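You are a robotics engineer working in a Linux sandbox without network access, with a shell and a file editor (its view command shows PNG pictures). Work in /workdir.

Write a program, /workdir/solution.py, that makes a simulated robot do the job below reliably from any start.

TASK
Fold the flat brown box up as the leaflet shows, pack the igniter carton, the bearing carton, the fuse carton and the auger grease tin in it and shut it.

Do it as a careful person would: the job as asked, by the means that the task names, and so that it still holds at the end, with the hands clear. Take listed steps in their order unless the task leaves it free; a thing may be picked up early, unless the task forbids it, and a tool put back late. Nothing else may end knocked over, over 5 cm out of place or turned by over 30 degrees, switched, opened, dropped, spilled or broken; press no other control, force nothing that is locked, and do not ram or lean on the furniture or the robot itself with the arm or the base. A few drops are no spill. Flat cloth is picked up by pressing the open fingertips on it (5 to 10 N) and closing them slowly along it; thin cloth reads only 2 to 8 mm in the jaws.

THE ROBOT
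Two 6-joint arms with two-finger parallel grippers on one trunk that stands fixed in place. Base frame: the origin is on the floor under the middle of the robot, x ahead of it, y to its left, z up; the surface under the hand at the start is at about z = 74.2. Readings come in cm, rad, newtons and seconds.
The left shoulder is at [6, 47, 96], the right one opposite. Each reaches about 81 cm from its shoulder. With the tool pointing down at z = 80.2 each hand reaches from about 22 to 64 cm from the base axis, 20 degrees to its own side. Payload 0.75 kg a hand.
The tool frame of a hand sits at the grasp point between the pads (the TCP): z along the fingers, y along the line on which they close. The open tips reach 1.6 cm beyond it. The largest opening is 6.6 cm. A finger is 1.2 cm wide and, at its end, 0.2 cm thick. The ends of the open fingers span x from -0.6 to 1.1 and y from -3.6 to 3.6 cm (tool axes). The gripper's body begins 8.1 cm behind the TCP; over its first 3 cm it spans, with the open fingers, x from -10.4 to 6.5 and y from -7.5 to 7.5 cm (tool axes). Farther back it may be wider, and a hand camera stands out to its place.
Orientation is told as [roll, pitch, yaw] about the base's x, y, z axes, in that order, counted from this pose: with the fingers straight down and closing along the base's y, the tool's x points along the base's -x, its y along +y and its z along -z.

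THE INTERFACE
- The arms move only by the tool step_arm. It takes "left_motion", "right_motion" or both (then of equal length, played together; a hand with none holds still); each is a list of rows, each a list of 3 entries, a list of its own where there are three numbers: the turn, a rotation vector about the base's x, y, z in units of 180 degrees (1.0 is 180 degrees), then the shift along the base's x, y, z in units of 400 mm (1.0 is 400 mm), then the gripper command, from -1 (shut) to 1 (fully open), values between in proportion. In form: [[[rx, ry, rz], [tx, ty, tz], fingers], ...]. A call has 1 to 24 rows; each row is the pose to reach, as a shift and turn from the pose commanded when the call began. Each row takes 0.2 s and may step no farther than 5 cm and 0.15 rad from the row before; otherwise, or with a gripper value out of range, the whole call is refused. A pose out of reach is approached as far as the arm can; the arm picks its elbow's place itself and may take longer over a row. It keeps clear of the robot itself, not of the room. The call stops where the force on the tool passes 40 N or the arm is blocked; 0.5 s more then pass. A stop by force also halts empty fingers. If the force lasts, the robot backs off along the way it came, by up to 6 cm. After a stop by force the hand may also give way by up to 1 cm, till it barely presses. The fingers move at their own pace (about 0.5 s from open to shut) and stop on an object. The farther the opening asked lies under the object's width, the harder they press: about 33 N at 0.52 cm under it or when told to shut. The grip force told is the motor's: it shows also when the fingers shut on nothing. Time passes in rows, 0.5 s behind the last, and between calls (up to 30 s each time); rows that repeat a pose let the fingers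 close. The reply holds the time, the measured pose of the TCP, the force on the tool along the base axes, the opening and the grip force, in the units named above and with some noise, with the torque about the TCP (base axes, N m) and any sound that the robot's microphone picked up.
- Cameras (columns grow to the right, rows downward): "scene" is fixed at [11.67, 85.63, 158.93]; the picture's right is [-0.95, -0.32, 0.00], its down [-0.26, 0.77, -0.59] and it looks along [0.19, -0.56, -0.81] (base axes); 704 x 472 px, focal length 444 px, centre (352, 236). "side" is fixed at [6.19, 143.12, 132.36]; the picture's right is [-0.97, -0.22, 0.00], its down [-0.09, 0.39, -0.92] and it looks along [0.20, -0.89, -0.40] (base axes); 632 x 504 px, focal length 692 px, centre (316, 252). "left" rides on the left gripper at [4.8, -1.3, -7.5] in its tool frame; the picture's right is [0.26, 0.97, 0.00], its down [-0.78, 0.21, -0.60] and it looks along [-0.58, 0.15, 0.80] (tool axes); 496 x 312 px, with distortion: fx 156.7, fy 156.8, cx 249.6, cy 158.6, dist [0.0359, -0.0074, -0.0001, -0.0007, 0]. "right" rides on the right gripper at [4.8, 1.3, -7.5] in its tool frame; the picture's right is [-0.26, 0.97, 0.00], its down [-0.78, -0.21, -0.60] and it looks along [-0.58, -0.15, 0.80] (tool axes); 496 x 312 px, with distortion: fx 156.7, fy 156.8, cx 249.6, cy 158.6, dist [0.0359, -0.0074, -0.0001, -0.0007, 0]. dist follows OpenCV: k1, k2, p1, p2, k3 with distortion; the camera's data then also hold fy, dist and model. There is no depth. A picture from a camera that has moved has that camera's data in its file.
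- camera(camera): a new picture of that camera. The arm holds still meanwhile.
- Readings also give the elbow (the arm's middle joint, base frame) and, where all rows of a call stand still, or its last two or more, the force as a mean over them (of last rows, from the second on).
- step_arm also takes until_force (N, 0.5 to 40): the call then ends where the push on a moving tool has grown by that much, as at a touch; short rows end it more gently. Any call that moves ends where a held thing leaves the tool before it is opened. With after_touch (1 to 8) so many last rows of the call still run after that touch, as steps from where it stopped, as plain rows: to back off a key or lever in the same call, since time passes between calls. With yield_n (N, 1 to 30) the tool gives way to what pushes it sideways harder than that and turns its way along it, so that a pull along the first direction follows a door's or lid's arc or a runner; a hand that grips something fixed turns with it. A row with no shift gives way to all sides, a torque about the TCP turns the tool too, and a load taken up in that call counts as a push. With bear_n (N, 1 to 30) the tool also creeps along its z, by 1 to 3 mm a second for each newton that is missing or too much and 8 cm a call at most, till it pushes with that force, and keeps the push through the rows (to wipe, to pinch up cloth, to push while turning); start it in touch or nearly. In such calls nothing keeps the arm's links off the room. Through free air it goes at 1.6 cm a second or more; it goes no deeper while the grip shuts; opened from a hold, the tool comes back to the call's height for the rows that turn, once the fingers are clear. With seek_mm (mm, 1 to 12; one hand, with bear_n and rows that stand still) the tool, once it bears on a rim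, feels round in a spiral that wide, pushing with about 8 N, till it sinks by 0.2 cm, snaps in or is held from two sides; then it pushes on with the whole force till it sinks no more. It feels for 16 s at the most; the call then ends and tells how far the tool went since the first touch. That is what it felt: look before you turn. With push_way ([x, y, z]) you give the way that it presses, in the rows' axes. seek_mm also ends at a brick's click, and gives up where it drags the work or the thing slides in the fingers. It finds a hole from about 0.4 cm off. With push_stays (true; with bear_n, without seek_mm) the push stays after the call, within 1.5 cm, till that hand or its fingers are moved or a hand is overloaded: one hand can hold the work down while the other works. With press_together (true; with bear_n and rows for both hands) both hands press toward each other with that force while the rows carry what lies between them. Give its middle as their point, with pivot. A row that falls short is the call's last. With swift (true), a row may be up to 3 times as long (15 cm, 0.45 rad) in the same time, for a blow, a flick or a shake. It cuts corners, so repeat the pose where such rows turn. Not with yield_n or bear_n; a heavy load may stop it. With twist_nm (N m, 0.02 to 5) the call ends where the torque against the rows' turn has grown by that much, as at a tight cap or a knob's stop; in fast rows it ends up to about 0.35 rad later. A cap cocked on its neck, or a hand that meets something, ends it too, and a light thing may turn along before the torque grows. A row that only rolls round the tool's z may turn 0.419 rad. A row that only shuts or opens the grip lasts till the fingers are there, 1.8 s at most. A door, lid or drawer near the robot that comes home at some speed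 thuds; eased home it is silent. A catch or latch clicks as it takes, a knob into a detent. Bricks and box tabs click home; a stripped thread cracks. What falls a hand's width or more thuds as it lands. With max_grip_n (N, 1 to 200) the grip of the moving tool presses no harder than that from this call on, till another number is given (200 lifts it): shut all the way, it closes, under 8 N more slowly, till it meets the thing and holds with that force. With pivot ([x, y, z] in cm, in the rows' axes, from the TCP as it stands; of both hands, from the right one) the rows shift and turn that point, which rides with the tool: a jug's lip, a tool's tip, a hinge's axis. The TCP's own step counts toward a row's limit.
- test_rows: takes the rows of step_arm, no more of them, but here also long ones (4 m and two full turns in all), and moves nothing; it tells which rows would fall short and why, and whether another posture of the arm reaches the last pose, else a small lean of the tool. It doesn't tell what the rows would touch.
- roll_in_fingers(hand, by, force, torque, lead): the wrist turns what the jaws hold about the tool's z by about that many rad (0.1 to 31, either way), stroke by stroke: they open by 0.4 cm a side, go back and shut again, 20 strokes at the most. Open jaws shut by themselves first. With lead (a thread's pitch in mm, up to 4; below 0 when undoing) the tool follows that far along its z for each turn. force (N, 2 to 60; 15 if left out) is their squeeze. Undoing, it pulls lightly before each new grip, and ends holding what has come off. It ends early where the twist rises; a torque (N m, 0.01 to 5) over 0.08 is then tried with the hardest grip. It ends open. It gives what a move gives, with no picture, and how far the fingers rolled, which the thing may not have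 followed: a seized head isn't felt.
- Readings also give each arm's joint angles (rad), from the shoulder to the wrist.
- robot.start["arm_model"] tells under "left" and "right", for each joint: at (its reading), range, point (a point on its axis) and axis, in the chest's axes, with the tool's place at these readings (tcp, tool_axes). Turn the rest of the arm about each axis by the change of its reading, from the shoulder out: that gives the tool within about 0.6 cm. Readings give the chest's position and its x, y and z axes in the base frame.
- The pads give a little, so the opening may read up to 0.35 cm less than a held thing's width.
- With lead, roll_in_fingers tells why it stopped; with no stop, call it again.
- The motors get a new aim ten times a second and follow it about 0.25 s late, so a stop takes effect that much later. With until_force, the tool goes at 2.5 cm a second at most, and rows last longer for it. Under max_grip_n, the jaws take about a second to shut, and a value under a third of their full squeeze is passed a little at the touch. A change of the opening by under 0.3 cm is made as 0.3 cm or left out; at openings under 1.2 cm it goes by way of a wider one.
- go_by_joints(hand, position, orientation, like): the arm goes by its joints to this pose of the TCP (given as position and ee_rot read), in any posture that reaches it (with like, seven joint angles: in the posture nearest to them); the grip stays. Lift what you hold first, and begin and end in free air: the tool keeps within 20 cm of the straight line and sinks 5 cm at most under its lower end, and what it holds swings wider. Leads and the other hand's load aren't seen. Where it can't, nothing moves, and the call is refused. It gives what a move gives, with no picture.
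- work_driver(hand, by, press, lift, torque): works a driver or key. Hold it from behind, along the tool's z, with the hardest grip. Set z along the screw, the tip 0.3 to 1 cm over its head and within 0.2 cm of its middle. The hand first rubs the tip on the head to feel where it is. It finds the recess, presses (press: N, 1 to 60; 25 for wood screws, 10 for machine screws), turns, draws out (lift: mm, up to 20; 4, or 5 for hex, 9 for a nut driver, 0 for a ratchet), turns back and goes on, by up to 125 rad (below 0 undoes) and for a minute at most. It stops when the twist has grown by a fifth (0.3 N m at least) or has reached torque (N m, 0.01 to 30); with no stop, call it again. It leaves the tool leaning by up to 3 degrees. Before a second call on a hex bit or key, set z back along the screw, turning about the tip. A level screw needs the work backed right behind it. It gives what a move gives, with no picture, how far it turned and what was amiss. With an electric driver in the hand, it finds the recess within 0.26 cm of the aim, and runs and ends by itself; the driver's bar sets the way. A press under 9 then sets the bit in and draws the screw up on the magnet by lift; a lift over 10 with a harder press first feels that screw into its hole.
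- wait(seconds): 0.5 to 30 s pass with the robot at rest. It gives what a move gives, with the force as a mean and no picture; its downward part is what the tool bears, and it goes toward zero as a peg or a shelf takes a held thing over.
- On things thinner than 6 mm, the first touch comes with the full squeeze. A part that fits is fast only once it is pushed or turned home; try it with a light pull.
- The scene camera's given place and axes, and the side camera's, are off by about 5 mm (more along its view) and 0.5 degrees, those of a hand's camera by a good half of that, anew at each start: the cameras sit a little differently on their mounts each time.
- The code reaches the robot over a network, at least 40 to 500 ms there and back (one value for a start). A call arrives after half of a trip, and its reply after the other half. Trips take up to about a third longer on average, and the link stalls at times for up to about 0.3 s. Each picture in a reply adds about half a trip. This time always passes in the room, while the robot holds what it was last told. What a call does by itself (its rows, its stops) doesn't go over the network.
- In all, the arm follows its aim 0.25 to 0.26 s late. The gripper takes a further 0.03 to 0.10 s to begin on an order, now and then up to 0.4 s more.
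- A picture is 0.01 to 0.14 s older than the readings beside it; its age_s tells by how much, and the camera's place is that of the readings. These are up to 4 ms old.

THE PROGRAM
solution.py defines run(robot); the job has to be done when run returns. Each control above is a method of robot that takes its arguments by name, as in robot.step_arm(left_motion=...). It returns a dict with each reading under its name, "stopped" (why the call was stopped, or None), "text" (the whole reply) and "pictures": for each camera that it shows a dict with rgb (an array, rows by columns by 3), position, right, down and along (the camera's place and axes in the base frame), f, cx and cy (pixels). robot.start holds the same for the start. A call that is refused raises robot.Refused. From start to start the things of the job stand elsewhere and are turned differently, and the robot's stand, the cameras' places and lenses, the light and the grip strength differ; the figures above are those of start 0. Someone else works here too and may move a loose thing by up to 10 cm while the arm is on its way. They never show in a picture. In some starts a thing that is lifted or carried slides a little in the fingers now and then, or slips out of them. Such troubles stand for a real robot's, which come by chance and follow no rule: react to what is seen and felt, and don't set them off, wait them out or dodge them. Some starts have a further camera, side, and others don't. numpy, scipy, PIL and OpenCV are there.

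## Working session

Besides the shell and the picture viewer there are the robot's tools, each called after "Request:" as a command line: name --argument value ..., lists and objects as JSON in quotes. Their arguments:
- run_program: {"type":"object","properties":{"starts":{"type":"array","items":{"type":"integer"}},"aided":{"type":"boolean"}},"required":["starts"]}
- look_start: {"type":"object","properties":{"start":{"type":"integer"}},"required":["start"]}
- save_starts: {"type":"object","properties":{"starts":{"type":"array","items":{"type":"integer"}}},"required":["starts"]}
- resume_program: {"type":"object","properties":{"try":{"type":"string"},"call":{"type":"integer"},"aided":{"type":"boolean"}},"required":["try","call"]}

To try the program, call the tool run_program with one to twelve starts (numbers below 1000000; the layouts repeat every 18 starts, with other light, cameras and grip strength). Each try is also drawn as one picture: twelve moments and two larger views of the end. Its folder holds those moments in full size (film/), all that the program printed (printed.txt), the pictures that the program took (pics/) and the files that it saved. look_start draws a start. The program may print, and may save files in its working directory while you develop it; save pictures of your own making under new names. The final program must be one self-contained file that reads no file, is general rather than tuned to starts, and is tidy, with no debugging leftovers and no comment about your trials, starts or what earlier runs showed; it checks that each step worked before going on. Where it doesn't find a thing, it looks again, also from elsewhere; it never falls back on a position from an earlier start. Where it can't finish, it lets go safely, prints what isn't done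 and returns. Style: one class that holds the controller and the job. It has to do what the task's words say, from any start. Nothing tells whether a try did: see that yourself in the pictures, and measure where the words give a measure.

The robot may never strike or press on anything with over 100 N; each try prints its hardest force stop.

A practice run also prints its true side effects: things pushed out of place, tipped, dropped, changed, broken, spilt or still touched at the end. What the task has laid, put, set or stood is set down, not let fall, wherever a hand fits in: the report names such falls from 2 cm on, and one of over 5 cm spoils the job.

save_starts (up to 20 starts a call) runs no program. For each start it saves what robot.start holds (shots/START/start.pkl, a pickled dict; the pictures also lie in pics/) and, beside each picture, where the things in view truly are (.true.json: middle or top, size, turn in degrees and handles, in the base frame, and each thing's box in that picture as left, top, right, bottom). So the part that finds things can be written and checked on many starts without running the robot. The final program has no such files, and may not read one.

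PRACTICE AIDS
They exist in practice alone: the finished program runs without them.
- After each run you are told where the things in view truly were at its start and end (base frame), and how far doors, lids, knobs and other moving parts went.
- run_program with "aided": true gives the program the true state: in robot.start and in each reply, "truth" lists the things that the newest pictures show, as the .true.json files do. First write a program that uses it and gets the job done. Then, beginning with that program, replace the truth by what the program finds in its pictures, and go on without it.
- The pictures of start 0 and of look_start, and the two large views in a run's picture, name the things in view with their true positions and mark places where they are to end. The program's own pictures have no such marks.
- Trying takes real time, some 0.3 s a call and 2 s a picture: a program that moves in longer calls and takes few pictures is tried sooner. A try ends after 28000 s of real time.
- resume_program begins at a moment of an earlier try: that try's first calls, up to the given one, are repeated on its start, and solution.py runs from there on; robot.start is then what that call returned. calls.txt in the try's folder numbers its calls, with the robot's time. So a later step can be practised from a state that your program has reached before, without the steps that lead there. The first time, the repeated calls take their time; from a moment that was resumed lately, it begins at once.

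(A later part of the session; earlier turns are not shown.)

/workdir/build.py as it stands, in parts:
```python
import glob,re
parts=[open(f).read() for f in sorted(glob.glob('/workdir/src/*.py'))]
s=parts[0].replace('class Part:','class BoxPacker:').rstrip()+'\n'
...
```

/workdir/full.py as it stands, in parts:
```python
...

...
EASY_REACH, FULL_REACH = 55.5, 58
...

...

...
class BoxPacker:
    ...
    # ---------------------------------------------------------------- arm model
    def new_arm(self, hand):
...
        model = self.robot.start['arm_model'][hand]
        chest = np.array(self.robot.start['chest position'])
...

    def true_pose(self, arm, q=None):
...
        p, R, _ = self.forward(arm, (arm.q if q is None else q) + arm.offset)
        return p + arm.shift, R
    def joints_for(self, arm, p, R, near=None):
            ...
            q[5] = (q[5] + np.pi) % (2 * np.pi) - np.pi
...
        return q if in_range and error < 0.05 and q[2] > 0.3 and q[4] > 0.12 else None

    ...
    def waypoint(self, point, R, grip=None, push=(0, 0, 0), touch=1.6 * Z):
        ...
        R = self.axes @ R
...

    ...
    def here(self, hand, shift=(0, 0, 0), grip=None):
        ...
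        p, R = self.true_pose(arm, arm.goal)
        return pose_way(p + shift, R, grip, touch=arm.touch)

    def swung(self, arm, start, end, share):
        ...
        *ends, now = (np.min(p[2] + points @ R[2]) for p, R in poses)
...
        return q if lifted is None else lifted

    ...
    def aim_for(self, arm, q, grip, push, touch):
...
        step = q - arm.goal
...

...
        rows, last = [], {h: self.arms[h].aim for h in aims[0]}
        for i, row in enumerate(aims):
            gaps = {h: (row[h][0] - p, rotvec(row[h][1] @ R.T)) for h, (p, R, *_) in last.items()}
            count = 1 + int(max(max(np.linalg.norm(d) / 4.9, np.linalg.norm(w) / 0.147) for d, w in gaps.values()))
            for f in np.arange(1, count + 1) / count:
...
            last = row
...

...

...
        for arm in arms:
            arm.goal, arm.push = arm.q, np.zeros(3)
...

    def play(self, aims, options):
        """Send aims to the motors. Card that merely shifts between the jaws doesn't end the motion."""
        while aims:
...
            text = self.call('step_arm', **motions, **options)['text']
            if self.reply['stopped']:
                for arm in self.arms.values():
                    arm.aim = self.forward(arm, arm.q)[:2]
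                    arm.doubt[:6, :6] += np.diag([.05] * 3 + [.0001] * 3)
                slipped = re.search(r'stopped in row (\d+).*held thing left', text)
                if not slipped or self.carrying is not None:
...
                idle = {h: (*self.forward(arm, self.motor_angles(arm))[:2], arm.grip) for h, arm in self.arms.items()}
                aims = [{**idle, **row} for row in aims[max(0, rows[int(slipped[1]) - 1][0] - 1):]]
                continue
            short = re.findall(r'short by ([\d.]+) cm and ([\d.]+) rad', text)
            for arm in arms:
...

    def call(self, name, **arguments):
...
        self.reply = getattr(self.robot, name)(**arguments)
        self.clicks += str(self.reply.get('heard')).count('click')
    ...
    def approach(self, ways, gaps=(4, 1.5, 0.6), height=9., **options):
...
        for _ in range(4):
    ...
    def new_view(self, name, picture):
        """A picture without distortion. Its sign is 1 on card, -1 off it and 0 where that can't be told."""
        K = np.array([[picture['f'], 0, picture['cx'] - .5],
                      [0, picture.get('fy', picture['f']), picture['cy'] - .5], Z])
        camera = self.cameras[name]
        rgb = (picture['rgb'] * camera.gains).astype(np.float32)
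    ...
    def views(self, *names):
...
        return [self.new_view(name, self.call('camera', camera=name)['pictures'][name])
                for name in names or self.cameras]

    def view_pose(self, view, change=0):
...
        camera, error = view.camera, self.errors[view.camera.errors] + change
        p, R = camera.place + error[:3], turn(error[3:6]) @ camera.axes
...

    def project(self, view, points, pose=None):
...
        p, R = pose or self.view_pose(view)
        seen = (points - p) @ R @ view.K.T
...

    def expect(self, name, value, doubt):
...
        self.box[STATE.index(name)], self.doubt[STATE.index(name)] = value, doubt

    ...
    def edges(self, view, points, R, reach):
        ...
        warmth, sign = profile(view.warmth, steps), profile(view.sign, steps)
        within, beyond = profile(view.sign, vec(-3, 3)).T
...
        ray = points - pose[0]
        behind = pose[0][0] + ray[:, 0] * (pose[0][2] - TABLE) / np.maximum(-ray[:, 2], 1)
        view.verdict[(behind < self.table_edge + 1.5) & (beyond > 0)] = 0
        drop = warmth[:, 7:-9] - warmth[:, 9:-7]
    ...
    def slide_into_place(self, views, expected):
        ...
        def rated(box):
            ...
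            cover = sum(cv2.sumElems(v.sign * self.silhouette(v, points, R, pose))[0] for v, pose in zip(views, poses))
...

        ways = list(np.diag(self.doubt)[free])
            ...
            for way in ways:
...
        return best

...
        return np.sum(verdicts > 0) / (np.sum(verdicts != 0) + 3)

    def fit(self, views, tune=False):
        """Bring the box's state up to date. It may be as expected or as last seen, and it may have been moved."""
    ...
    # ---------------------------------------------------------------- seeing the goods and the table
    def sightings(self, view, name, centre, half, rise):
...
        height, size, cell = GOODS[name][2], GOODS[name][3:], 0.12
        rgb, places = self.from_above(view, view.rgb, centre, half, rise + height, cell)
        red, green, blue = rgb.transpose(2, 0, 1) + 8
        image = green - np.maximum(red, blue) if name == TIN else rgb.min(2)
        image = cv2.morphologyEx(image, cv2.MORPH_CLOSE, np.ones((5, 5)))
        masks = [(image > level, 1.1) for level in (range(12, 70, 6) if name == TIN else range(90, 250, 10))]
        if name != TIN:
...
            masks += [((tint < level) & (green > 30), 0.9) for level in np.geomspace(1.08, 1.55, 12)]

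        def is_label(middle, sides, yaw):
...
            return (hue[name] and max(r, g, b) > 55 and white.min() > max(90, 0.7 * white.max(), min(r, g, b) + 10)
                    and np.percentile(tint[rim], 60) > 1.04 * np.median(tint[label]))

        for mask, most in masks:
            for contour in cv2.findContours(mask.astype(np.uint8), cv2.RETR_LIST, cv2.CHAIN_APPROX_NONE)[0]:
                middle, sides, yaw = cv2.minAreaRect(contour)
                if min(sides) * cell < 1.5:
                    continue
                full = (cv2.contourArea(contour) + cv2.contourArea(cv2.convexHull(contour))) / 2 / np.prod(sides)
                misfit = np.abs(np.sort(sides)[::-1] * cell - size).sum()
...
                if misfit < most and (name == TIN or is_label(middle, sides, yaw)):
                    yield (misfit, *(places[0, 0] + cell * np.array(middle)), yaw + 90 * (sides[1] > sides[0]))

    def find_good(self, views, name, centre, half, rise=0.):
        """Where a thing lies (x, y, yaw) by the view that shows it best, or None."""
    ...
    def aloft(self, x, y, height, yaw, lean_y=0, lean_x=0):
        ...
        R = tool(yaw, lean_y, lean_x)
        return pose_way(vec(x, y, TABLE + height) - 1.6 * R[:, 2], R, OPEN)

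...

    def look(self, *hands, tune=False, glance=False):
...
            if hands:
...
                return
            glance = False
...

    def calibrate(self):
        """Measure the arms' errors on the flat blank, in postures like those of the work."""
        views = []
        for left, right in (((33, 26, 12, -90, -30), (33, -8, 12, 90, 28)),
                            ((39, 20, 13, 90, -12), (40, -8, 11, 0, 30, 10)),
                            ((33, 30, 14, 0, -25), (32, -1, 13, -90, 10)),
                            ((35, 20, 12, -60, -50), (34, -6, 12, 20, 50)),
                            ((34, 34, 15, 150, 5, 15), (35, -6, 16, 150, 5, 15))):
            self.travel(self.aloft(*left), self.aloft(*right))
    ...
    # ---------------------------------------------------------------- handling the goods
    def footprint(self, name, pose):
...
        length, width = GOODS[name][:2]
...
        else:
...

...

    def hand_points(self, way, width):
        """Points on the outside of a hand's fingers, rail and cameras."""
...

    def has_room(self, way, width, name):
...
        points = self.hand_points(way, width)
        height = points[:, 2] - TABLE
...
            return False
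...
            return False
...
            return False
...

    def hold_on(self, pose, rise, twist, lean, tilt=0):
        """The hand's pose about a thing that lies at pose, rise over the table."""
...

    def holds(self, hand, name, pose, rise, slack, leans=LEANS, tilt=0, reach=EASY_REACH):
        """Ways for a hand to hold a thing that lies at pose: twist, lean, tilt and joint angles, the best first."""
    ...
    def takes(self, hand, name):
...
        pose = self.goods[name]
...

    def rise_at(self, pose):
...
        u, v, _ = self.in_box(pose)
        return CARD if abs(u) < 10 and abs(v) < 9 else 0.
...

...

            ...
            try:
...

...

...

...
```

```bash
cd /workdir && cat > src/0_head.py <<'E'
"""Folds a flat mailer box up, packs three cartons and a tin in it and shuts it.

The box is tracked as a hinged model of its panels, fitted to the card's edges in the pictures; the same fit
measures the errors of the cameras and the arms. Each step is planned in the box's frame, checked by a new
look and repeated if it did not work. A step that cannot be done raises RuntimeError.

Lengths are in cm, forces in N and angles in degrees, except for joint angles and rotation vectors (rad).
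The box's frame lies on the table under the middle of its floor: u runs from the near side wall to the far
one, and v from the front wall to the back wall, which carries the lid.
"""
import re
from contextlib import suppress
from types import SimpleNamespace

import cv2
import numpy as np
from scipy.linalg import block_diag

HANDS = ('left', 'right')
X, Y, Z = np.eye(3)

# The robot: the joints that move, their stiffness (N m/rad), the widest grip and how far out a wrist is taken.
JOINTS = [0, 1, 3, 4, 5, 6]
STIFFNESS = np.array([180., 280, 280, 60, 110, 20])
OPEN = 6.6
EASY_REACH, FULL_REACH = 55.5, 58
FIRM_PUSH = 10.5

# The table's height and hue (log of red, green and blue over green), and the card's thickness.
TABLE = 74.2
TABLE_TONE = np.array([-0.14, 0, 0.13])
CARD = 0.3

# Length, width and height of each thing to pack, and the length and width of its label or lid.
IGNITER, BEARING, FUSE, TIN = 'igniter carton', 'bearing carton', 'fuse carton', 'auger grease tin'
GOODS = {IGNITER: (11.0, 3.2, 2.2, 10.0, 2.7), BEARING: (4.6, 4.6, 2.0, 4.1, 3.6),
         FUSE: (6.2, 3.8, 2.0, 5.8, 3.2), TIN: (4.8, 4.8, 2.1, 4.8, 4.8)}
GOODS_GRIP = 9
LEANS = (0, 12, -12, 22, -22, 32, -32, 40, -40)

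# Where the box is brought to be packed and shut (x, y, yaw), and where each thing goes in it (u, v, yaw).
PACKING_PLACE = np.array([34., -5, -3])
SLOTS = {IGNITER: (-2.7, 4.6, 0), BEARING: (5.9, 3.7, 0), FUSE: (-3.5, -3, 0), TIN: (4, -3, 0)}


def vec(*a):
    return np.array(a, float)


def unit(v):
    return np.asarray(v, float) / np.linalg.norm(v)


def turn(vector):
    return cv2.Rodrigues(np.asarray(vector, float))[0]


def rotvec(R):
    return cv2.Rodrigues(R)[0].ravel()


def rot(axis, degrees):
    return turn(unit(axis) * np.radians(degrees))


def cs(degrees):
    return np.cos(np.radians(degrees)), np.sin(np.radians(degrees))


def tool(yaw, lean_y=0, lean_x=0):
    """Fingers down and turned by yaw, then swung to point toward +y, then toward +x."""
    return rot(Y, -lean_x) @ rot(X, lean_y) @ rot(Z, yaw) @ np.diag([-1., 1, -1])


def pose_way(p, R, grip=None, push=(0, 0, 0), touch=1.6 * Z):
    """A waypoint: the TCP's pose, the opening, and the push that the hand's point touch exerts."""
    return SimpleNamespace(p=p, R=R, grip=grip, push=vec(*push), touch=touch, q=None)


def changed(way, **values):
    return SimpleNamespace(**{**vars(way), **values})


def mirrored(half):
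    return half + [(-u, v) for u, v in half[::-1]]


def ring(corners, count):
    """So many points along each edge of a polygon."""
    return np.linspace(corners, np.roll(corners, 1, 0), count).reshape(-1, 2)


def inside(polygon, points):
    """How far each point lies inside a polygon."""
    return np.array([cv2.pointPolygonTest(np.float32(polygon), (float(p[0]), float(p[1])), True) for p in points])


def gap_between(a, b):
    return -max(inside(a, ring(b, 5)).max(), inside(b, ring(a, 5)).max())


def blank():
    """The blank's panels: name, parent, a point on the crease, the way out from it, and the outline."""
    panels = [
        ('floor', None, (0, 0), (0, 0), mirrored([(10.15, -9.15), (10.15, 9.15)])),
        ('front', 'floor', (0, -9.15), (0, -1), mirrored([(10.3, -14.05), (10.3, -9.15)])),
        ('rim', 'front', (0, -14.05), (0, -1), mirrored([(9.85, -14.73), (9.85, -14.05)])),
        ('inner', 'rim', (0, -14.73), (0, -1),
         mirrored([(3.8, -19.3), (4.05, -19.6), (7.25, -19.6), (7.5, -19.3), (9.53, -19.3), (9.85, -14.73)])),
        ('back', 'floor', (0, 9.15), (0, 1), mirrored([(10.3, 9.15), (10.3, 14.09)])),
        ('lid', 'back', (0, 14.09), (0, 1), mirrored([(9.67, 14.09), (9.67, 31.4)])),
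        ('flap', 'lid', (0, 31.4), (0, 1), mirrored([(9.1, 31.4), (8.1, 35.4)]))]
    for m, end in ((1, 'far '), (-1, 'near ')):
        for name, parent, crease, way, outline in (
                ('side', 'floor', (10.15, 0), (1, 0), [(10.15, -8.8), (15.08, -8.8), (15.08, 8.8), (10.15, 8.8)]),
                ('front ear', end + 'side', (0, -8.8), (0, -1),
                 [(10.45, -8.8), (10.45, -14.7), (13.85, -14.7), (14.87, -12.85), (14.87, -8.8)]),
                ('back ear', end + 'side', (0, 8.8), (0, 1),
                 [(10.45, 8.8), (14.87, 8.8), (14.87, 12.7), (13.85, 14.53), (10.45, 14.53)]),
                ('wing', 'lid', (9.67, 0), (1, 0),
                 [(9.67, 14.6), (11, 15.2), (12.5, 16.9), (13.8, 19.3), (13.8, 29.1), (9.67, 30.7)])):
            flip = vec(m, 1)
            panels.append((end + name, parent, flip * crease, flip * way, (flip * outline)[::m]))
    return panels


PANELS = blank()
STATE = ['x', 'y', 'yaw'] + [panel[0] for panel in PANELS[1:]]


class Part:
    """Controls both arms, keeps track of the box and the goods, and does the job."""

    def __init__(self, robot):
        self.robot = robot
        self.reply = robot.start
        self.arms = {hand: self.new_arm(hand) for hand in HANDS}
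        self.carrying, self.clicks = None, 0

        self.cameras = {}
        for name, picture in robot.start['pictures'].items():
            self.cameras[name] = self.new_camera(name, picture)
        self.error_doubt = np.diag(np.concatenate([camera.doubt for camera in self.cameras.values()]) ** 2)
        self.errors = np.zeros(len(self.error_doubt))

        outlines = [self.outline(np.array(panel[4], float)) for panel in PANELS]
        self.owner = np.concatenate([[i] * len(points) for i, points in enumerate(outlines)])
        self.plain = np.vstack(outlines)
        self.box, self.doubt, self.last_seen = np.zeros((3, len(STATE)))

        self.goods, self.stations = {}, {}
        self.table = self.leaflet = self.free_line = self.overbend = None
        self.table_edge = 23
E
cat > e1.py <<'E'
from ed import *
import re,glob
for f in glob.glob('/workdir/src/*.py'):
    s=open(f).read()
    s=s.replace('Trouble','RuntimeError').replace('self.inside(','inside(').replace('self.gap_between(','gap_between(')
    s=re.sub(r'\bFIRM\b','FIRM_PUSH',s)
    open(f,'w').write(s)
# ---- arms
rep('1','''    def new_arm(self, hand):
''','''    def new_arm(self, hand):
        """An arm's geometry, its measured errors (offset, shift, bias), and what it has been told (goal, aim)."""
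''')
rep('1','''    def true_pose(self, arm, q=None):
''','''    def true_pose(self, arm, q=None):
        """The tool's pose with the arm's measured errors taken into account."""
''')
rep('1','''        inside = np.all((q > arm.limits[:, 0] + 0.03) & (q < arm.limits[:, 1] - 0.03))
        return q if inside and''','''        in_range = np.all((q > arm.limits[:, 0] + 0.03) & (q < arm.limits[:, 1] - 0.03))
        return q if in_range and''')
rep('1','''        return SimpleNamespace(p=self.origin + self.axes @ vec(*point) - R @ touch, R=R, touch=touch, grip=grip,
                               push=self.axes @ vec(*push), q=None)''','''        return pose_way(self.origin + self.axes @ vec(*point) - R @ touch, R, grip, self.axes @ vec(*push), touch)''')
rep('1',"SimpleNamespace(p=p + shift, R=R, touch=arm.touch, grip=grip, push=np.zeros(3), q=None)","pose_way(p + shift, R, grip, touch=arm.touch)")
rep('1','''        lifted = self.joints_for(arm, poses[2][0] + (min(ends) - now) * Z, poses[2][1], q) if now < min(ends) - 0.1 else None
''','''        (p, R), dip = poses[2], min(ends) - now
        lifted = self.joints_for(arm, p + dip * Z, R, q) if dip > 0.1 else None
''')
rep('1','''        """The next row. Friction is made up for along a joint's motion, or along a firm push where it hardly moves."""''','''        """The next row. Friction is made up for along a joint's motion, or along a firm push if it hardly moves."""''')
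fn('1','play','''
    def rows_for(self, aims):
        """One call's rows, each with the number of aims done by then; long steps between aims are split."""
        rows, last = [], {h: self.arms[h].aim for h in aims[0]}
        for i, row in enumerate(aims):
            gaps = {h: (row[h][0] - p, rotvec(row[h][1] @ R.T)) for h, (p, R, *_) in last.items()}
            count = 1 + int(max(max(np.linalg.norm(d) / 4.9, np.linalg.norm(w) / 0.147) for d, w in gaps.values()))
            for f in np.arange(1, count + 1) / count:
                between = {h: (last[h][0] + f * d, turn(f * w) @ last[h][1], row[h][2]) for h, (d, w) in gaps.items()}
                rows.append((i + int(f == 1), between))
            last = row
        return rows[:24]

    def encoded(self, arm, p, R, grip):
        """A row in the units of step_arm."""
        return [(rotvec(R @ arm.aim[1].T) / np.pi).tolist(), ((p - arm.aim[0]) / 40).tolist(),
                float(np.clip(2 * grip / OPEN - 1, -1, 1))]

    def give_up(self, arms, why):
        """Take the arms' goals back to where they stand, and end the step."""
        for arm in arms:
            arm.goal, arm.push = arm.q, np.zeros(3)
        raise RuntimeError(why)

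    def play(self, aims, options):
        """Send aims to the motors. Card that merely shifts between the jaws doesn't end the motion."""
        while aims:
            rows, arms = self.rows_for(aims), [self.arms[h] for h in aims[0]]
            motions = {arm.hand + '_motion': [self.encoded(arm, *row[arm.hand]) for _, row in rows] for arm in arms}
            text = self.call('step_arm', **motions, **options)['text']
            if self.reply['stopped']:
                for arm in self.arms.values():
                    arm.aim = self.forward(arm, arm.q)[:2]
                    arm.doubt[:6, :6] += np.diag([.05] * 3 + [.0001] * 3)
                slipped = re.search(r'stopped in row (\\d+).*held thing left', text)
                if not slipped or self.carrying is not None:
                    self.give_up(self.arms.values(), self.reply['stopped'])
                idle = {h: (*self.forward(arm, self.motor_angles(arm))[:2], arm.grip) for h, arm in self.arms.items()}
                aims = [{**idle, **row} for row in aims[max(0, rows[int(slipped[1]) - 1][0] - 1):]]
                continue
            short = re.findall(r'short by ([\\d.]+) cm and ([\\d.]+) rad', text)
            for arm in arms:
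                arm.aim = rows[-1][1][arm.hand][:2]
                arm.doubt[:6, :6] += bool(short) * np.diag([1.] * 3 + [.001] * 3)
            allowed = 1.5 + max(np.linalg.norm(arm.push) for arm in arms) / 10
            if any(float(cm) + 15 * float(rad) > allowed for cm, rad in short):
                self.give_up(arms, 'a hand fell short of its aim')
            aims = aims[rows[-1][0]:]
''')
rep('1','''    def call(self, name, **arguments):
''','''    def call(self, name, **arguments):
        """Use one of the robot's controls, and take in the readings and the clicks heard."""
''')
rep('1','''"""Come to just over the waypoints that ways() gives, in stages that each correct the aim, with a look on the way."""''','''"""Come to just over the waypoints that ways() gives, with a look on the way, in stages that mend the aim."""''')
# ---- sight
rep('2','''        K = np.array([[picture['f'], 0, picture['cx'] - .5], [0, picture.get('fy', picture['f']), picture['cy'] - .5], Z])
''','''        K = np.array([[picture['f'], 0, picture['cx'] - .5],
                      [0, picture.get('fy', picture['f']), picture['cy'] - .5], Z])
''')
rep('2','''        return [self.new_view(name, self.call('camera', camera=name)['pictures'][name]) for name in names or self.cameras]
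''','''        """New pictures from the named cameras, or from all."""
        return [self.new_view(name, self.call('camera', camera=name)['pictures'][name])
                for name in names or self.cameras]
''')
rep('2','''    def view_pose(self, view, change=0):
''','''    def view_pose(self, view, change=0):
        """Where a picture was taken from, with the measured errors taken into account."""
''')
rep('2','''    def project(self, view, points, pose=None):
''','''    def project(self, view, points, pose=None):
        """The pixels and depths of points in the room."""
''')
rep('2','''    def expect(self, name, value, doubt):
''','''    def expect(self, name, value, doubt):
        """Tell the next fit where a crease should be by now; no doubt means that it is fixed."""
''')
rep('2','''        view.verdict = exposed * covered[:, 0] * np.where(inside * outside < -0.8, np.sign(inside), -1. * (inside * outside > 0.8))
''','''        verdict = np.where(within * beyond < -0.8, np.sign(within), -1. * (within * beyond > 0.8))
        view.verdict = exposed * covered[:, 0] * verdict
''')
rep('2',"inside, outside = profile","within, beyond = profile")
rep('2',"& (outside > 0)]","& (beyond > 0)]")
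rep('2','''            return SimpleNamespace(worth=cover - 40 * np.sum(((box - expected)[free] / self.doubt[free]) ** 2), box=box, expected=expected)
''','''            surprise = np.sum(((box - expected)[free] / self.doubt[free]) ** 2)
            return SimpleNamespace(worth=cover - 40 * surprise, box=box, expected=expected)
''')
rep('2','''                best = max([best] + [rated(best.box + size * k * way) for k in (-2, -1, 1, 2)], key=lambda trial: trial.worth)
''','''                nearby = [rated(best.box + size * k * way) for k in (-2, -1, 1, 2)]
                best = max([best] + nearby, key=lambda state: state.worth)
''')
fn('2','borne_out','''
    def borne_out(self, views):
        """The share of the silhouette that the pictures confirm."""
        verdicts = np.array([view.verdict for view in views])
        return np.sum(verdicts > 0) / (np.sum(verdicts != 0) + 3)
''')
fn('2','sightings','''
    def sightings(self, view, name, centre, half, rise):
        """Misfit, x, y and yaw of the tin's green lid, or of a label told by its brightness or the colour round it."""
        height, size, cell = GOODS[name][2], GOODS[name][3:], 0.12
        rgb, places = self.from_above(view, view.rgb, centre, half, rise + height, cell)
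        red, green, blue = rgb.transpose(2, 0, 1) + 8
        image = green - np.maximum(red, blue) if name == TIN else rgb.min(2)
        image = cv2.morphologyEx(image, cv2.MORPH_CLOSE, np.ones((5, 5)))
        masks = [(image > level, 1.1) for level in (range(12, 70, 6) if name == TIN else range(90, 250, 10))]
        if name != TIN:
            tint = {IGNITER: red / green, BEARING: blue / red, FUSE: green / blue}[name]
            masks += [((tint < level) & (green > 30), 0.9) for level in np.geomspace(1.08, 1.55, 12)]

        def is_label(middle, sides, yaw):
            boxes = (cv2.boxPoints((middle, np.add(sides, margin / cell), yaw)) for margin in (0.36, -0.6))
            rim, label = (tuple(ring(box, 12).round().astype(int).clip(0, len(rgb) - 1).T[::-1]) for box in boxes)
            (r, g, b), white = np.median(rgb[rim], 0), np.median(rgb[label], 0)
            hue = {IGNITER: r > 1.12 * g, BEARING: b > max(1.04 * r, g), FUSE: g > 1.1 * b and 0.8 * g < r < 1.3 * g}
            return (hue[name] and max(r, g, b) > 55 and white.min() > max(90, 0.7 * white.max(), min(r, g, b) + 10)
                    and np.percentile(tint[rim], 60) > 1.04 * np.median(tint[label]))

        for mask, most in masks:
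            for contour in cv2.findContours(mask.astype(np.uint8), cv2.RETR_LIST, cv2.CHAIN_APPROX_NONE)[0]:
                middle, sides, yaw = cv2.minAreaRect(contour)
                if min(sides) * cell < 1.5:
                    continue
                full = (cv2.contourArea(contour) + cv2.contourArea(cv2.convexHull(contour))) / 2 / np.prod(sides)
                misfit = np.abs(np.sort(sides)[::-1] * cell - size).sum()
                misfit += 4 * abs(full - (0.785 if name == TIN else 0.95))
                if misfit < most and (name == TIN or is_label(middle, sides, yaw)):
                    yield (misfit, *(places[0, 0] + cell * np.array(middle)), yaw + 90 * (sides[1] > sides[0]))
''')
fn('2','inside','')
# ---- goods
rep('3',"SimpleNamespace(p=vec(x, y, TABLE + height) - 1.6 * R[:, 2], R=R, touch=1.6 * Z, grip=OPEN, push=np.zeros(3), q=None)","pose_way(vec(x, y, TABLE + height) - 1.6 * R[:, 2], R, OPEN)")
fn('3','look','''
    def look(self, *hands, tune=False, glance=False):
        """Fit the box's state to new pictures, taken with the named hands high over it; a glance uses fewer cameras."""
        for dx, dy, height in ((0, 0, 22), (4, 4, 26), (-4, -2, 24)):
            x, y = self.box[0] + dx, self.box[1]
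            lid_is_up = 15 < self.angle('back') and self.angle('back') + self.angle('lid') < 150
            ways = {'left': self.aloft(min(x, 41), y + 15 + dy, height, 0, -15),
                    'right': self.aloft(min(x - 1, 41), min(y - 12 - dy, -3), height, 0, 20)}
            if lid_is_up:
                ways['left'] = self.aloft(min(x, 41), y + 32 - dy, height + 6, 0, -25)
            if hands:
                self.travel(**{hand: ways[hand] for hand in hands}, height=22 if lid_is_up else 9)
            if self.fit(self.views('scene', *HANDS) if glance else self.views(), tune):
                return
            glance = False
        raise RuntimeError('the box does not look as it should')
''')
rep('3','''        for left, right in (((33, 26, 12, -90, -30), (33, -8, 12, 90, 28)), ((39, 20, 13, 90, -12), (40, -8, 11, 0, 30, 10)),
                            ((33, 30, 14, 0, -25), (32, -1, 13, -90, 10)), ((35, 20, 12, -60, -50), (34, -6, 12, 20, 50)),
''','''        for left, right in (((33, 26, 12, -90, -30), (33, -8, 12, 90, 28)),
                            ((39, 20, 13, 90, -12), (40, -8, 11, 0, 30, 10)),
                            ((33, 30, 14, 0, -25), (32, -1, 13, -90, 10)),
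                            ((35, 20, 12, -60, -50), (34, -6, 12, 20, 50)),
''')
fn('3','gap_between','')
fn('3','footprint','''
    def footprint(self, name, pose):
        """The outline of a thing that lies at pose."""
        length, width = GOODS[name][:2]
        if name == TIN:
            corners = [vec(*cs(angle)) * length / 2 for angle in range(0, 360, 30)]
        else:
            corners = mirrored([(length / 2, -width / 2), (length / 2, width / 2)])
        return pose[:2] + np.array(corners) @ rot(Z, pose[2])[:2, :2].T

    def neighbours(self, name):
        """The outlines of the other things."""
        return [self.footprint(other, pose) for other, pose in self.goods.items() if other != name and pose is not None]
''')
fn('3','has_room','''
    def has_room(self, way, width, name):
        """Whether a hand there is clear of the robot's stand, the table, the leaflet, the other goods and the box."""
        points = self.hand_points(way, width)
        height = points[:, 2] - TABLE
        in_body = (points - way.p) @ way.R[:, 2] < -6
        if np.any((points[:, 0] < 19.5) & (height > 3) & (height < 11)) or height[in_body].min() < 3:
            return False
        if np.any(inside(self.leaflet, points) > 0.33 * height - 1):
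            return False
        if any(inside(other, points[height < 2.5]).max() > -0.35 for other in self.neighbours(name)):
            return False
        walls = self.shape(self.box)[0]
        walls = walls[walls[:, 2] > TABLE + 2, None]
        near = np.linalg.norm(walls[..., :2] - points[:, :2], axis=2) < 0.6
        return not np.any(near & (walls[..., 2] > points[:, 2] - 0.5))
''')
fn('3','hold_on','''
    def hold_on(self, pose, rise, twist, lean, tilt=0):
        """The hand's pose about a thing that lies at pose, rise over the table."""
        R, (c, s) = rot(Z, pose[2] + twist) @ tool(0, tilt, lean), cs(lean)
        height = rise + 0.55 + 0.6 * abs(s) + 0.8 * c + abs(tilt) / 40
        return pose_way(vec(*pose[:2], TABLE + height) - 0.8 * R[:, 2], R)
''')
rep('3','''"""The holds on a thing where it lies; at full stretch or with the jaws aslant only if there is no other way."""''','''"""The holds on a thing where it lies; at full stretch or with the jaws aslant only if need be."""''')
rep('3','''    def rise_at(self, pose):
''','''    def rise_at(self, pose):
        """The height of what a thing rests on: the box's floor or the table."""
''')
fn('3','free_places','''
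    def free_places(self, name, places):
        """Those of places that are on the table and clear of everything, the roomy ones first."""
        for gap in (2.4, 1.0):
            for place in places:
                corners = self.footprint(name, place)
                if (inside(self.table, corners).min() > 0.8 and inside(self.leaflet, corners).max() < -3
                        and all(gap_between(corners, other) > gap for other in self.neighbours(name))):
                    yield place
''')
rep('3','''            places = [vec(x, y, 55) for x in range(28, 46, 2) for y in range(-4, 10, 2)]
            edges = self.shape(self.box)[0]
            places = [p for p in sorted(places, key=lambda p: p[0] + p[1]) if inside(self.footprint(name, p), edges[::3]).max() < -0.7]
''','''            edges = self.shape(self.box)[0][::3]
            places = [vec(x, y, 55) for x in range(28, 46, 2) for y in range(-4, 10, 2)]
            places = sorted((p for p in places if inside(self.footprint(name, p), edges).max() < -0.7), key=sum)
''')
rep('3',"p[0] - (GOODS[name][0] > 10) * 4 * (p[2] == 0) + 0.6","p[0] - 4 * (name == IGNITER and p[2] == 0) + 0.6")
rep('3','''            names = sorted((name for name in GOODS if self.in_the_way(name, self.goods[name])), key=lambda name: self.goods[name][1])
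''','''            names = [name for name in GOODS if self.in_the_way(name, self.goods[name])]
''')
rep('3',"self.transfer(names[0], self.plan_parking, 4.5)","self.transfer(min(names, key=lambda name: self.goods[name][1]), self.plan_parking, 4.5)")
rep('3',"if np.any(np.abs(self.box[:3] - PACKING_PLACE) > (2, 2, 7)):","if not self.stands_at(PACKING_PLACE):")
# ---- sides
rep('4','''    def drag(self, place):''','''    def stands_at(self, place, within=(2, 2, 7)):
        return np.all(np.abs(place - self.box[:3]) < within)

    def drag(self, place):''')
fn('4','drag','''
    def drag(self, place):
        """Slide the flat blank under the fingertips; the right hand joins in where it can reach."""
        def point(v):
            return vec(np.clip(31 - self.box[0] + v * cs(self.box[2])[1], 0, 8), v, CARD)

        def fingers(points, push=0, rise=0):
            return {hand: self.spot(at + rise * Z, tool(0) if hand == 'left' else tool(90, 25), grip=0, push=-push * Z)
                    for hand, at in points.items()}

        for patience in np.linspace(1, 2.5, 8):
            if self.stands_at(place, patience * vec(0.7, 1.5, 3)):
                return
            both = self.reaches('right', fingers({'right': point(-12)}, rise=-1)['right'])
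            points = {'left': point(19), 'right': point(-12)} if both else {'left': point(4)}
            self.approach(lambda: fingers(points), gaps=(3, 0.7), max_grip_n=200)
            gap, yaw = place - self.box[:3], self.box[2]
            self.bear(**fingers(points, 11))
            points = {hand: self.tip(hand) for hand in points}
            self.box[:2] += 1.05 * gap[:2] + 0.3 * unit(gap[:2] + 1e-6)
            self.box[2] += both * (gap[2] + np.clip(gap[2], -2, 2))
            self.move(**fingers(points, 11), step=2)
            self.move(**fingers(points, rise=4))
            self.box[:3] = place if both else np.r_[place[:2], yaw / 2]
            self.doubt[:3] = 1 + np.abs(gap) / 5 + (0, 0, 8 * (not both))
            self.look(*HANDS, tune=True)
        raise RuntimeError('the flat box does not slide into place')
''')
rep('4',"if np.all(np.abs(place - self.box[:3]) < (0.45, 1.2, 2.5)):","if self.stands_at(place, (0.45, 1.2, 2.5)):")
rep('4','''"""Lift a flat side: both hands pinch from its edge to the floor, tilt, take a deeper hold in turn and bend it."""''','''"""Lift a flat side: both hands pinch from its edge to the floor, take a deeper hold in turn and bend it."""''')
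rep('4','''            pivots.update({hand: vec(m * (15.0 - self.arms[hand].width - 0.3), pivots[hand][1], self.tip(hand)[2]) for hand in HANDS})
''','''            for hand in HANDS:
                pivots[hand] = vec(m * (14.7 - self.arms[hand].width), pivots[hand][1], self.tip(hand)[2])
''')
rep('4','''            return self.spot((m * u, -4.5, height), tool(90, 28, m * np.interp(u, [10, 15], [0, 2])), m * X, OPEN, OPEN, push)
''','''            R = tool(90, 28, m * np.interp(u, [10, 15], [0, 2]))
            return self.spot((m * u, -4.5, height), R, m * X, OPEN, OPEN, push)
''')
rep('4','''            (c, s), r, drop = cs(angle), np.interp(angle, [80, 120], [4.93, 4.0]), np.interp(angle, [80, 120], [1.6, 0])
''','''            c, s = cs(angle)
            r, drop = np.interp(angle, [80, 120], [4.93, 4.0]), np.interp(angle, [80, 120], [1.6, 0])
''')
fn('4','fold_side','''
    def fold_side(self, end):
        """Stand a side wall up; each new pinch on a flat side is made at another slant."""
        name, slants, self.overbend = end + ' side', [-3, -1.5, -4.5, -2, -3.5, -2.5], 147

        def step():
            if self.angle(name) > 17:
                self.sweep_side(end)
            else:
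                self.break_side(end, slants.pop())

        self.attempt(f'folding the {name}', step, lambda: self.angle(name) > 82, len(slants))
''')
# ---- front
rep('5','''    def hold_floor(self, hand, v, R, push=15):
''','''    def hold_floor(self, hand, v, R, push=15):
        """Hold the box down with shut fingertips on its floor."""
''')
rep('5','''            point = vec(m * 10.2, e * 9.35, height + tilt / 9) + reach * vec(-m * s, e * c, 0) + (0.55 * abs(s) + 0.15 + gap) * out
''','''            crease = vec(m * 10.2, e * 9.35, height + tilt / 9)
            point = crease + reach * vec(-m * s, e * c, 0) + (0.55 * abs(s) + 0.15 + gap) * out
''')
rep('5','''        start, before = np.clip(self.angle(name) - (3 if m > 0 else 10), -90, -10 if m > 0 else -25), self.box[:3].copy()
''','''        start = np.clip(self.angle(name) - (3 if m > 0 else 10), -90, -10 if m > 0 else -25)
        before = self.box[:3].copy()
''')
rep('5','''        self.move(**{hand: [finger(angle, 1, np.interp(angle, [30, 80], [6, 4]), push=4) for angle in np.linspace(start, 100, 11)]
                     + [finger(70, 1, 3), finger(50, 1, 3, 0.5), finger(40, 1, 3, 2, reach=6.6)]}, step=1.5)
''','''        walk = [finger(angle, 1, np.interp(angle, [30, 80], [6, 4]), push=4) for angle in np.linspace(start, 100, 11)]
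        self.move(**{hand: walk + [finger(70, 1, 3), finger(50, 1, 3, 0.5), finger(40, 1, 3, 2, reach=6.6)]}, step=1.5)
''')
rep('5',"if not reached or np.any(np.abs(self.box[:3] - before) > (1, 1, 4)):","if not reached or not self.stands_at(before, (1, 1, 4)):")
rep('5','''    def fold_ears(self, which, y):
''','''    def fold_ears(self, which, y):
        """Turn the front or the back ears in, with the box brought to about y."""
''')
rep('5','''            self.carry('left', self.far_wall, place) if which == 'front' else self.bring(place)
''','''            if which == 'front':
                self.carry('left', self.far_wall, place)
            else:
                self.bring(place)
''')
rep('5','''            return self.spot((10.35, -1, 2.8 + 36.4 * np.tan(np.radians(tilt))), tool(90, -25 - tilt), grip=grip, push=-push * Z)
''','''            height = 2.8 + 36.4 * np.tan(np.radians(tilt))
            return self.spot((10.35, -1, height), tool(90, -25 - tilt), grip=grip, push=-push * Z)
''')
rep('5','''            push = np.interp(angle, [0, 30, 110, 140, 170, 180], [3, 5, 7, 10, 10, 4]) * (vec(0, c, -s) if angle < 90 else -Z)
''','''            force = np.interp(angle, [0, 30, 110, 140, 170, 180], [3, 5, 7, 10, 10, 4])
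            push = force * (vec(0, c, -s) if angle < 90 else -Z)
''')
rep('5','''"""Squeeze the double wall shut, then stroke down it with a light grip, so that its tabs drop into their slots."""''','''"""Squeeze the double wall shut, then stroke down it with a light grip till its tabs click into their slots."""''')
rep('5','''            self.move(right=changed(self.here('right', (0.4 - self.tip('right')[2]) * Z), push=-10 * Z), step=0.3, dwell=3)
''','''            foot = self.here('right', (0.4 - self.tip('right')[2]) * Z)
            self.move(right=changed(foot, push=-10 * Z), step=0.3, dwell=3)
''')
rep('5','''        self.attempt('rolling the front wall over', self.close_front, lambda: self.angle('front') > 83 and self.clicks > 0, 4)
''','''        self.attempt('rolling the front wall over', self.close_front,
                     lambda: self.angle('front') > 83 and self.clicks > 0, 4)
''')
rep('5','''        return self.spot((0, -9.3 + 0.5 * c - height * s, 0.5 * s + height * c), tool(0, 1 + tilt), grip=grip, push=-push * Z)
''','''        point = (0, -9.3 + 0.5 * c - height * s, 0.5 * s + height * c)
        return self.spot(point, tool(0, 1 + tilt), grip=grip, push=-push * Z)
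''')
rep('5','''"""Slide the box to a place by its front wall, with the hand stretched out where it is too far for an upright one."""''','''"""Slide the box to a place by its front wall; the hand leans out where an upright one cannot reach."""''')
# ---- lid
rep('6','''            self.approach(lambda: {'right': self.front_wall(3, 1), 'left': finger(4, 4, 5)}, gaps=(5.5, 2, 0), height=7, max_grip_n=200)
''','''            self.approach(lambda: {'right': self.front_wall(3, 1), 'left': finger(4, 4, 5)},
                          gaps=(5.5, 2, 0), height=7, max_grip_n=200)
''')
rep('6','''            return self.grasp(hinge + m * 9.67 * X + 13 * along + 1.9 * across - back * pointing, pointing, m * s * X - c * inward, grip)
''','''            point = hinge + m * 9.67 * X + 13 * along + 1.9 * across - back * pointing
            return self.grasp(point, pointing, m * s * X - c * inward, grip)
''')
rep('6','''            (hinge, along, inward), (c, s) = self.lid_frame(share * self.angle('back'), share * self.angle('lid')), cs(angle)
''','''            hinge, along, inward = self.lid_frame(share * self.angle('back'), share * self.angle('lid'))
            c, s = cs(angle)
''')
rep('6',"or np.any(np.abs(place - self.box[:3]) > (1.5, 3, 5)):","or not self.stands_at(place, (1.5, 3, 5)):")
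rep('6','''            self.press_wing(end) if self.angle(name) > 45 else self.bend_wing(end)
''','''            if self.angle(name) > 45:
                self.press_wing(end)
            else:
                self.bend_wing(end)
''')
rep('6',"lambda: np.all(np.abs(self.box[:3] - PACKING_PLACE) < (2, 2, 7)))","lambda: self.stands_at(PACKING_PLACE))")
rep('6','''"""The left hand swings the lid over and then backs the box up; the right tucks the flap in and presses the lid home."""''','''"""The left hand swings the lid over, then backs the box up; the right tucks the flap in and presses it home."""''')
rep('6','''            return self.grasp((on_lid + on_flap) / 2 - back * pointing, pointing, closing, np.linalg.norm(on_lid - on_flap))
''','''            middle = (on_lid + on_flap) / 2 - back * pointing
            return self.grasp(middle, pointing, closing, np.linalg.norm(on_lid - on_flap))
''')
rep('6','''            return self.grasp(hinge + 14.71 * along - 0.15 * inward - width / 2 * closing, np.cross(closing, X), closing, width, push * inward)
''','''            middle = hinge + 14.71 * along - 0.15 * inward - width / 2 * closing
            return self.grasp(middle, np.cross(closing, X), closing, width, push * inward)
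''')
rep('6','''        self.approach(lambda: {'right': rim(), 'left': pusher(back, lid, 1, shift=8)}, gaps=(2, 0.5), height=22, max_grip_n=200)
''','''        self.approach(lambda: {'right': rim(), 'left': pusher(back, lid, 1, shift=8)},
                      gaps=(2, 0.5), height=22, max_grip_n=200)
''')
rep('6','''        path = [(back, lid)] + [p for p in ((35, 10), (50, 12), (70, 12), (88, 14), (90, 25), (90, 32), (90, 42), (90, 52)) if sum(p) > back + lid]
''','''        swing = ((35, 10), (50, 12), (70, 12), (88, 14), (90, 25), (90, 32), (90, 42), (90, 52))
        path = [(back, lid)] + [angles for angles in swing if sum(angles) > back + lid]
''')
E
python3 e1.py && python3 build.py && awk 'length>120 {print FNR": "$0}' full.py; sed -n '/def transfer/,/def in_the_way/p' src/3_goods.py | head -5
```

```text
1552:         self.attempt('bringing the box nearer', lambda: self.bring(PACKING_PLACE), lambda: self.stands_at(PACKING_PLACE))
1656:                   ('the far side', self.far_side), ('the near side', self.near_side), ('the front ears', self.front_ears),
1657:                   ('the front wall', self.fold_front), ('the back ears', self.back_ears), ('the back wall', self.lid_up),
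    def transfer(self, name, choose, height):
        """Pick a thing up and set it down where choose(name) plans to, passing height over the table."""
        width = GOODS[name][1]
        for back in (8.5, 8.5, 12, 6.5, 10):
            self.search_goods()
```

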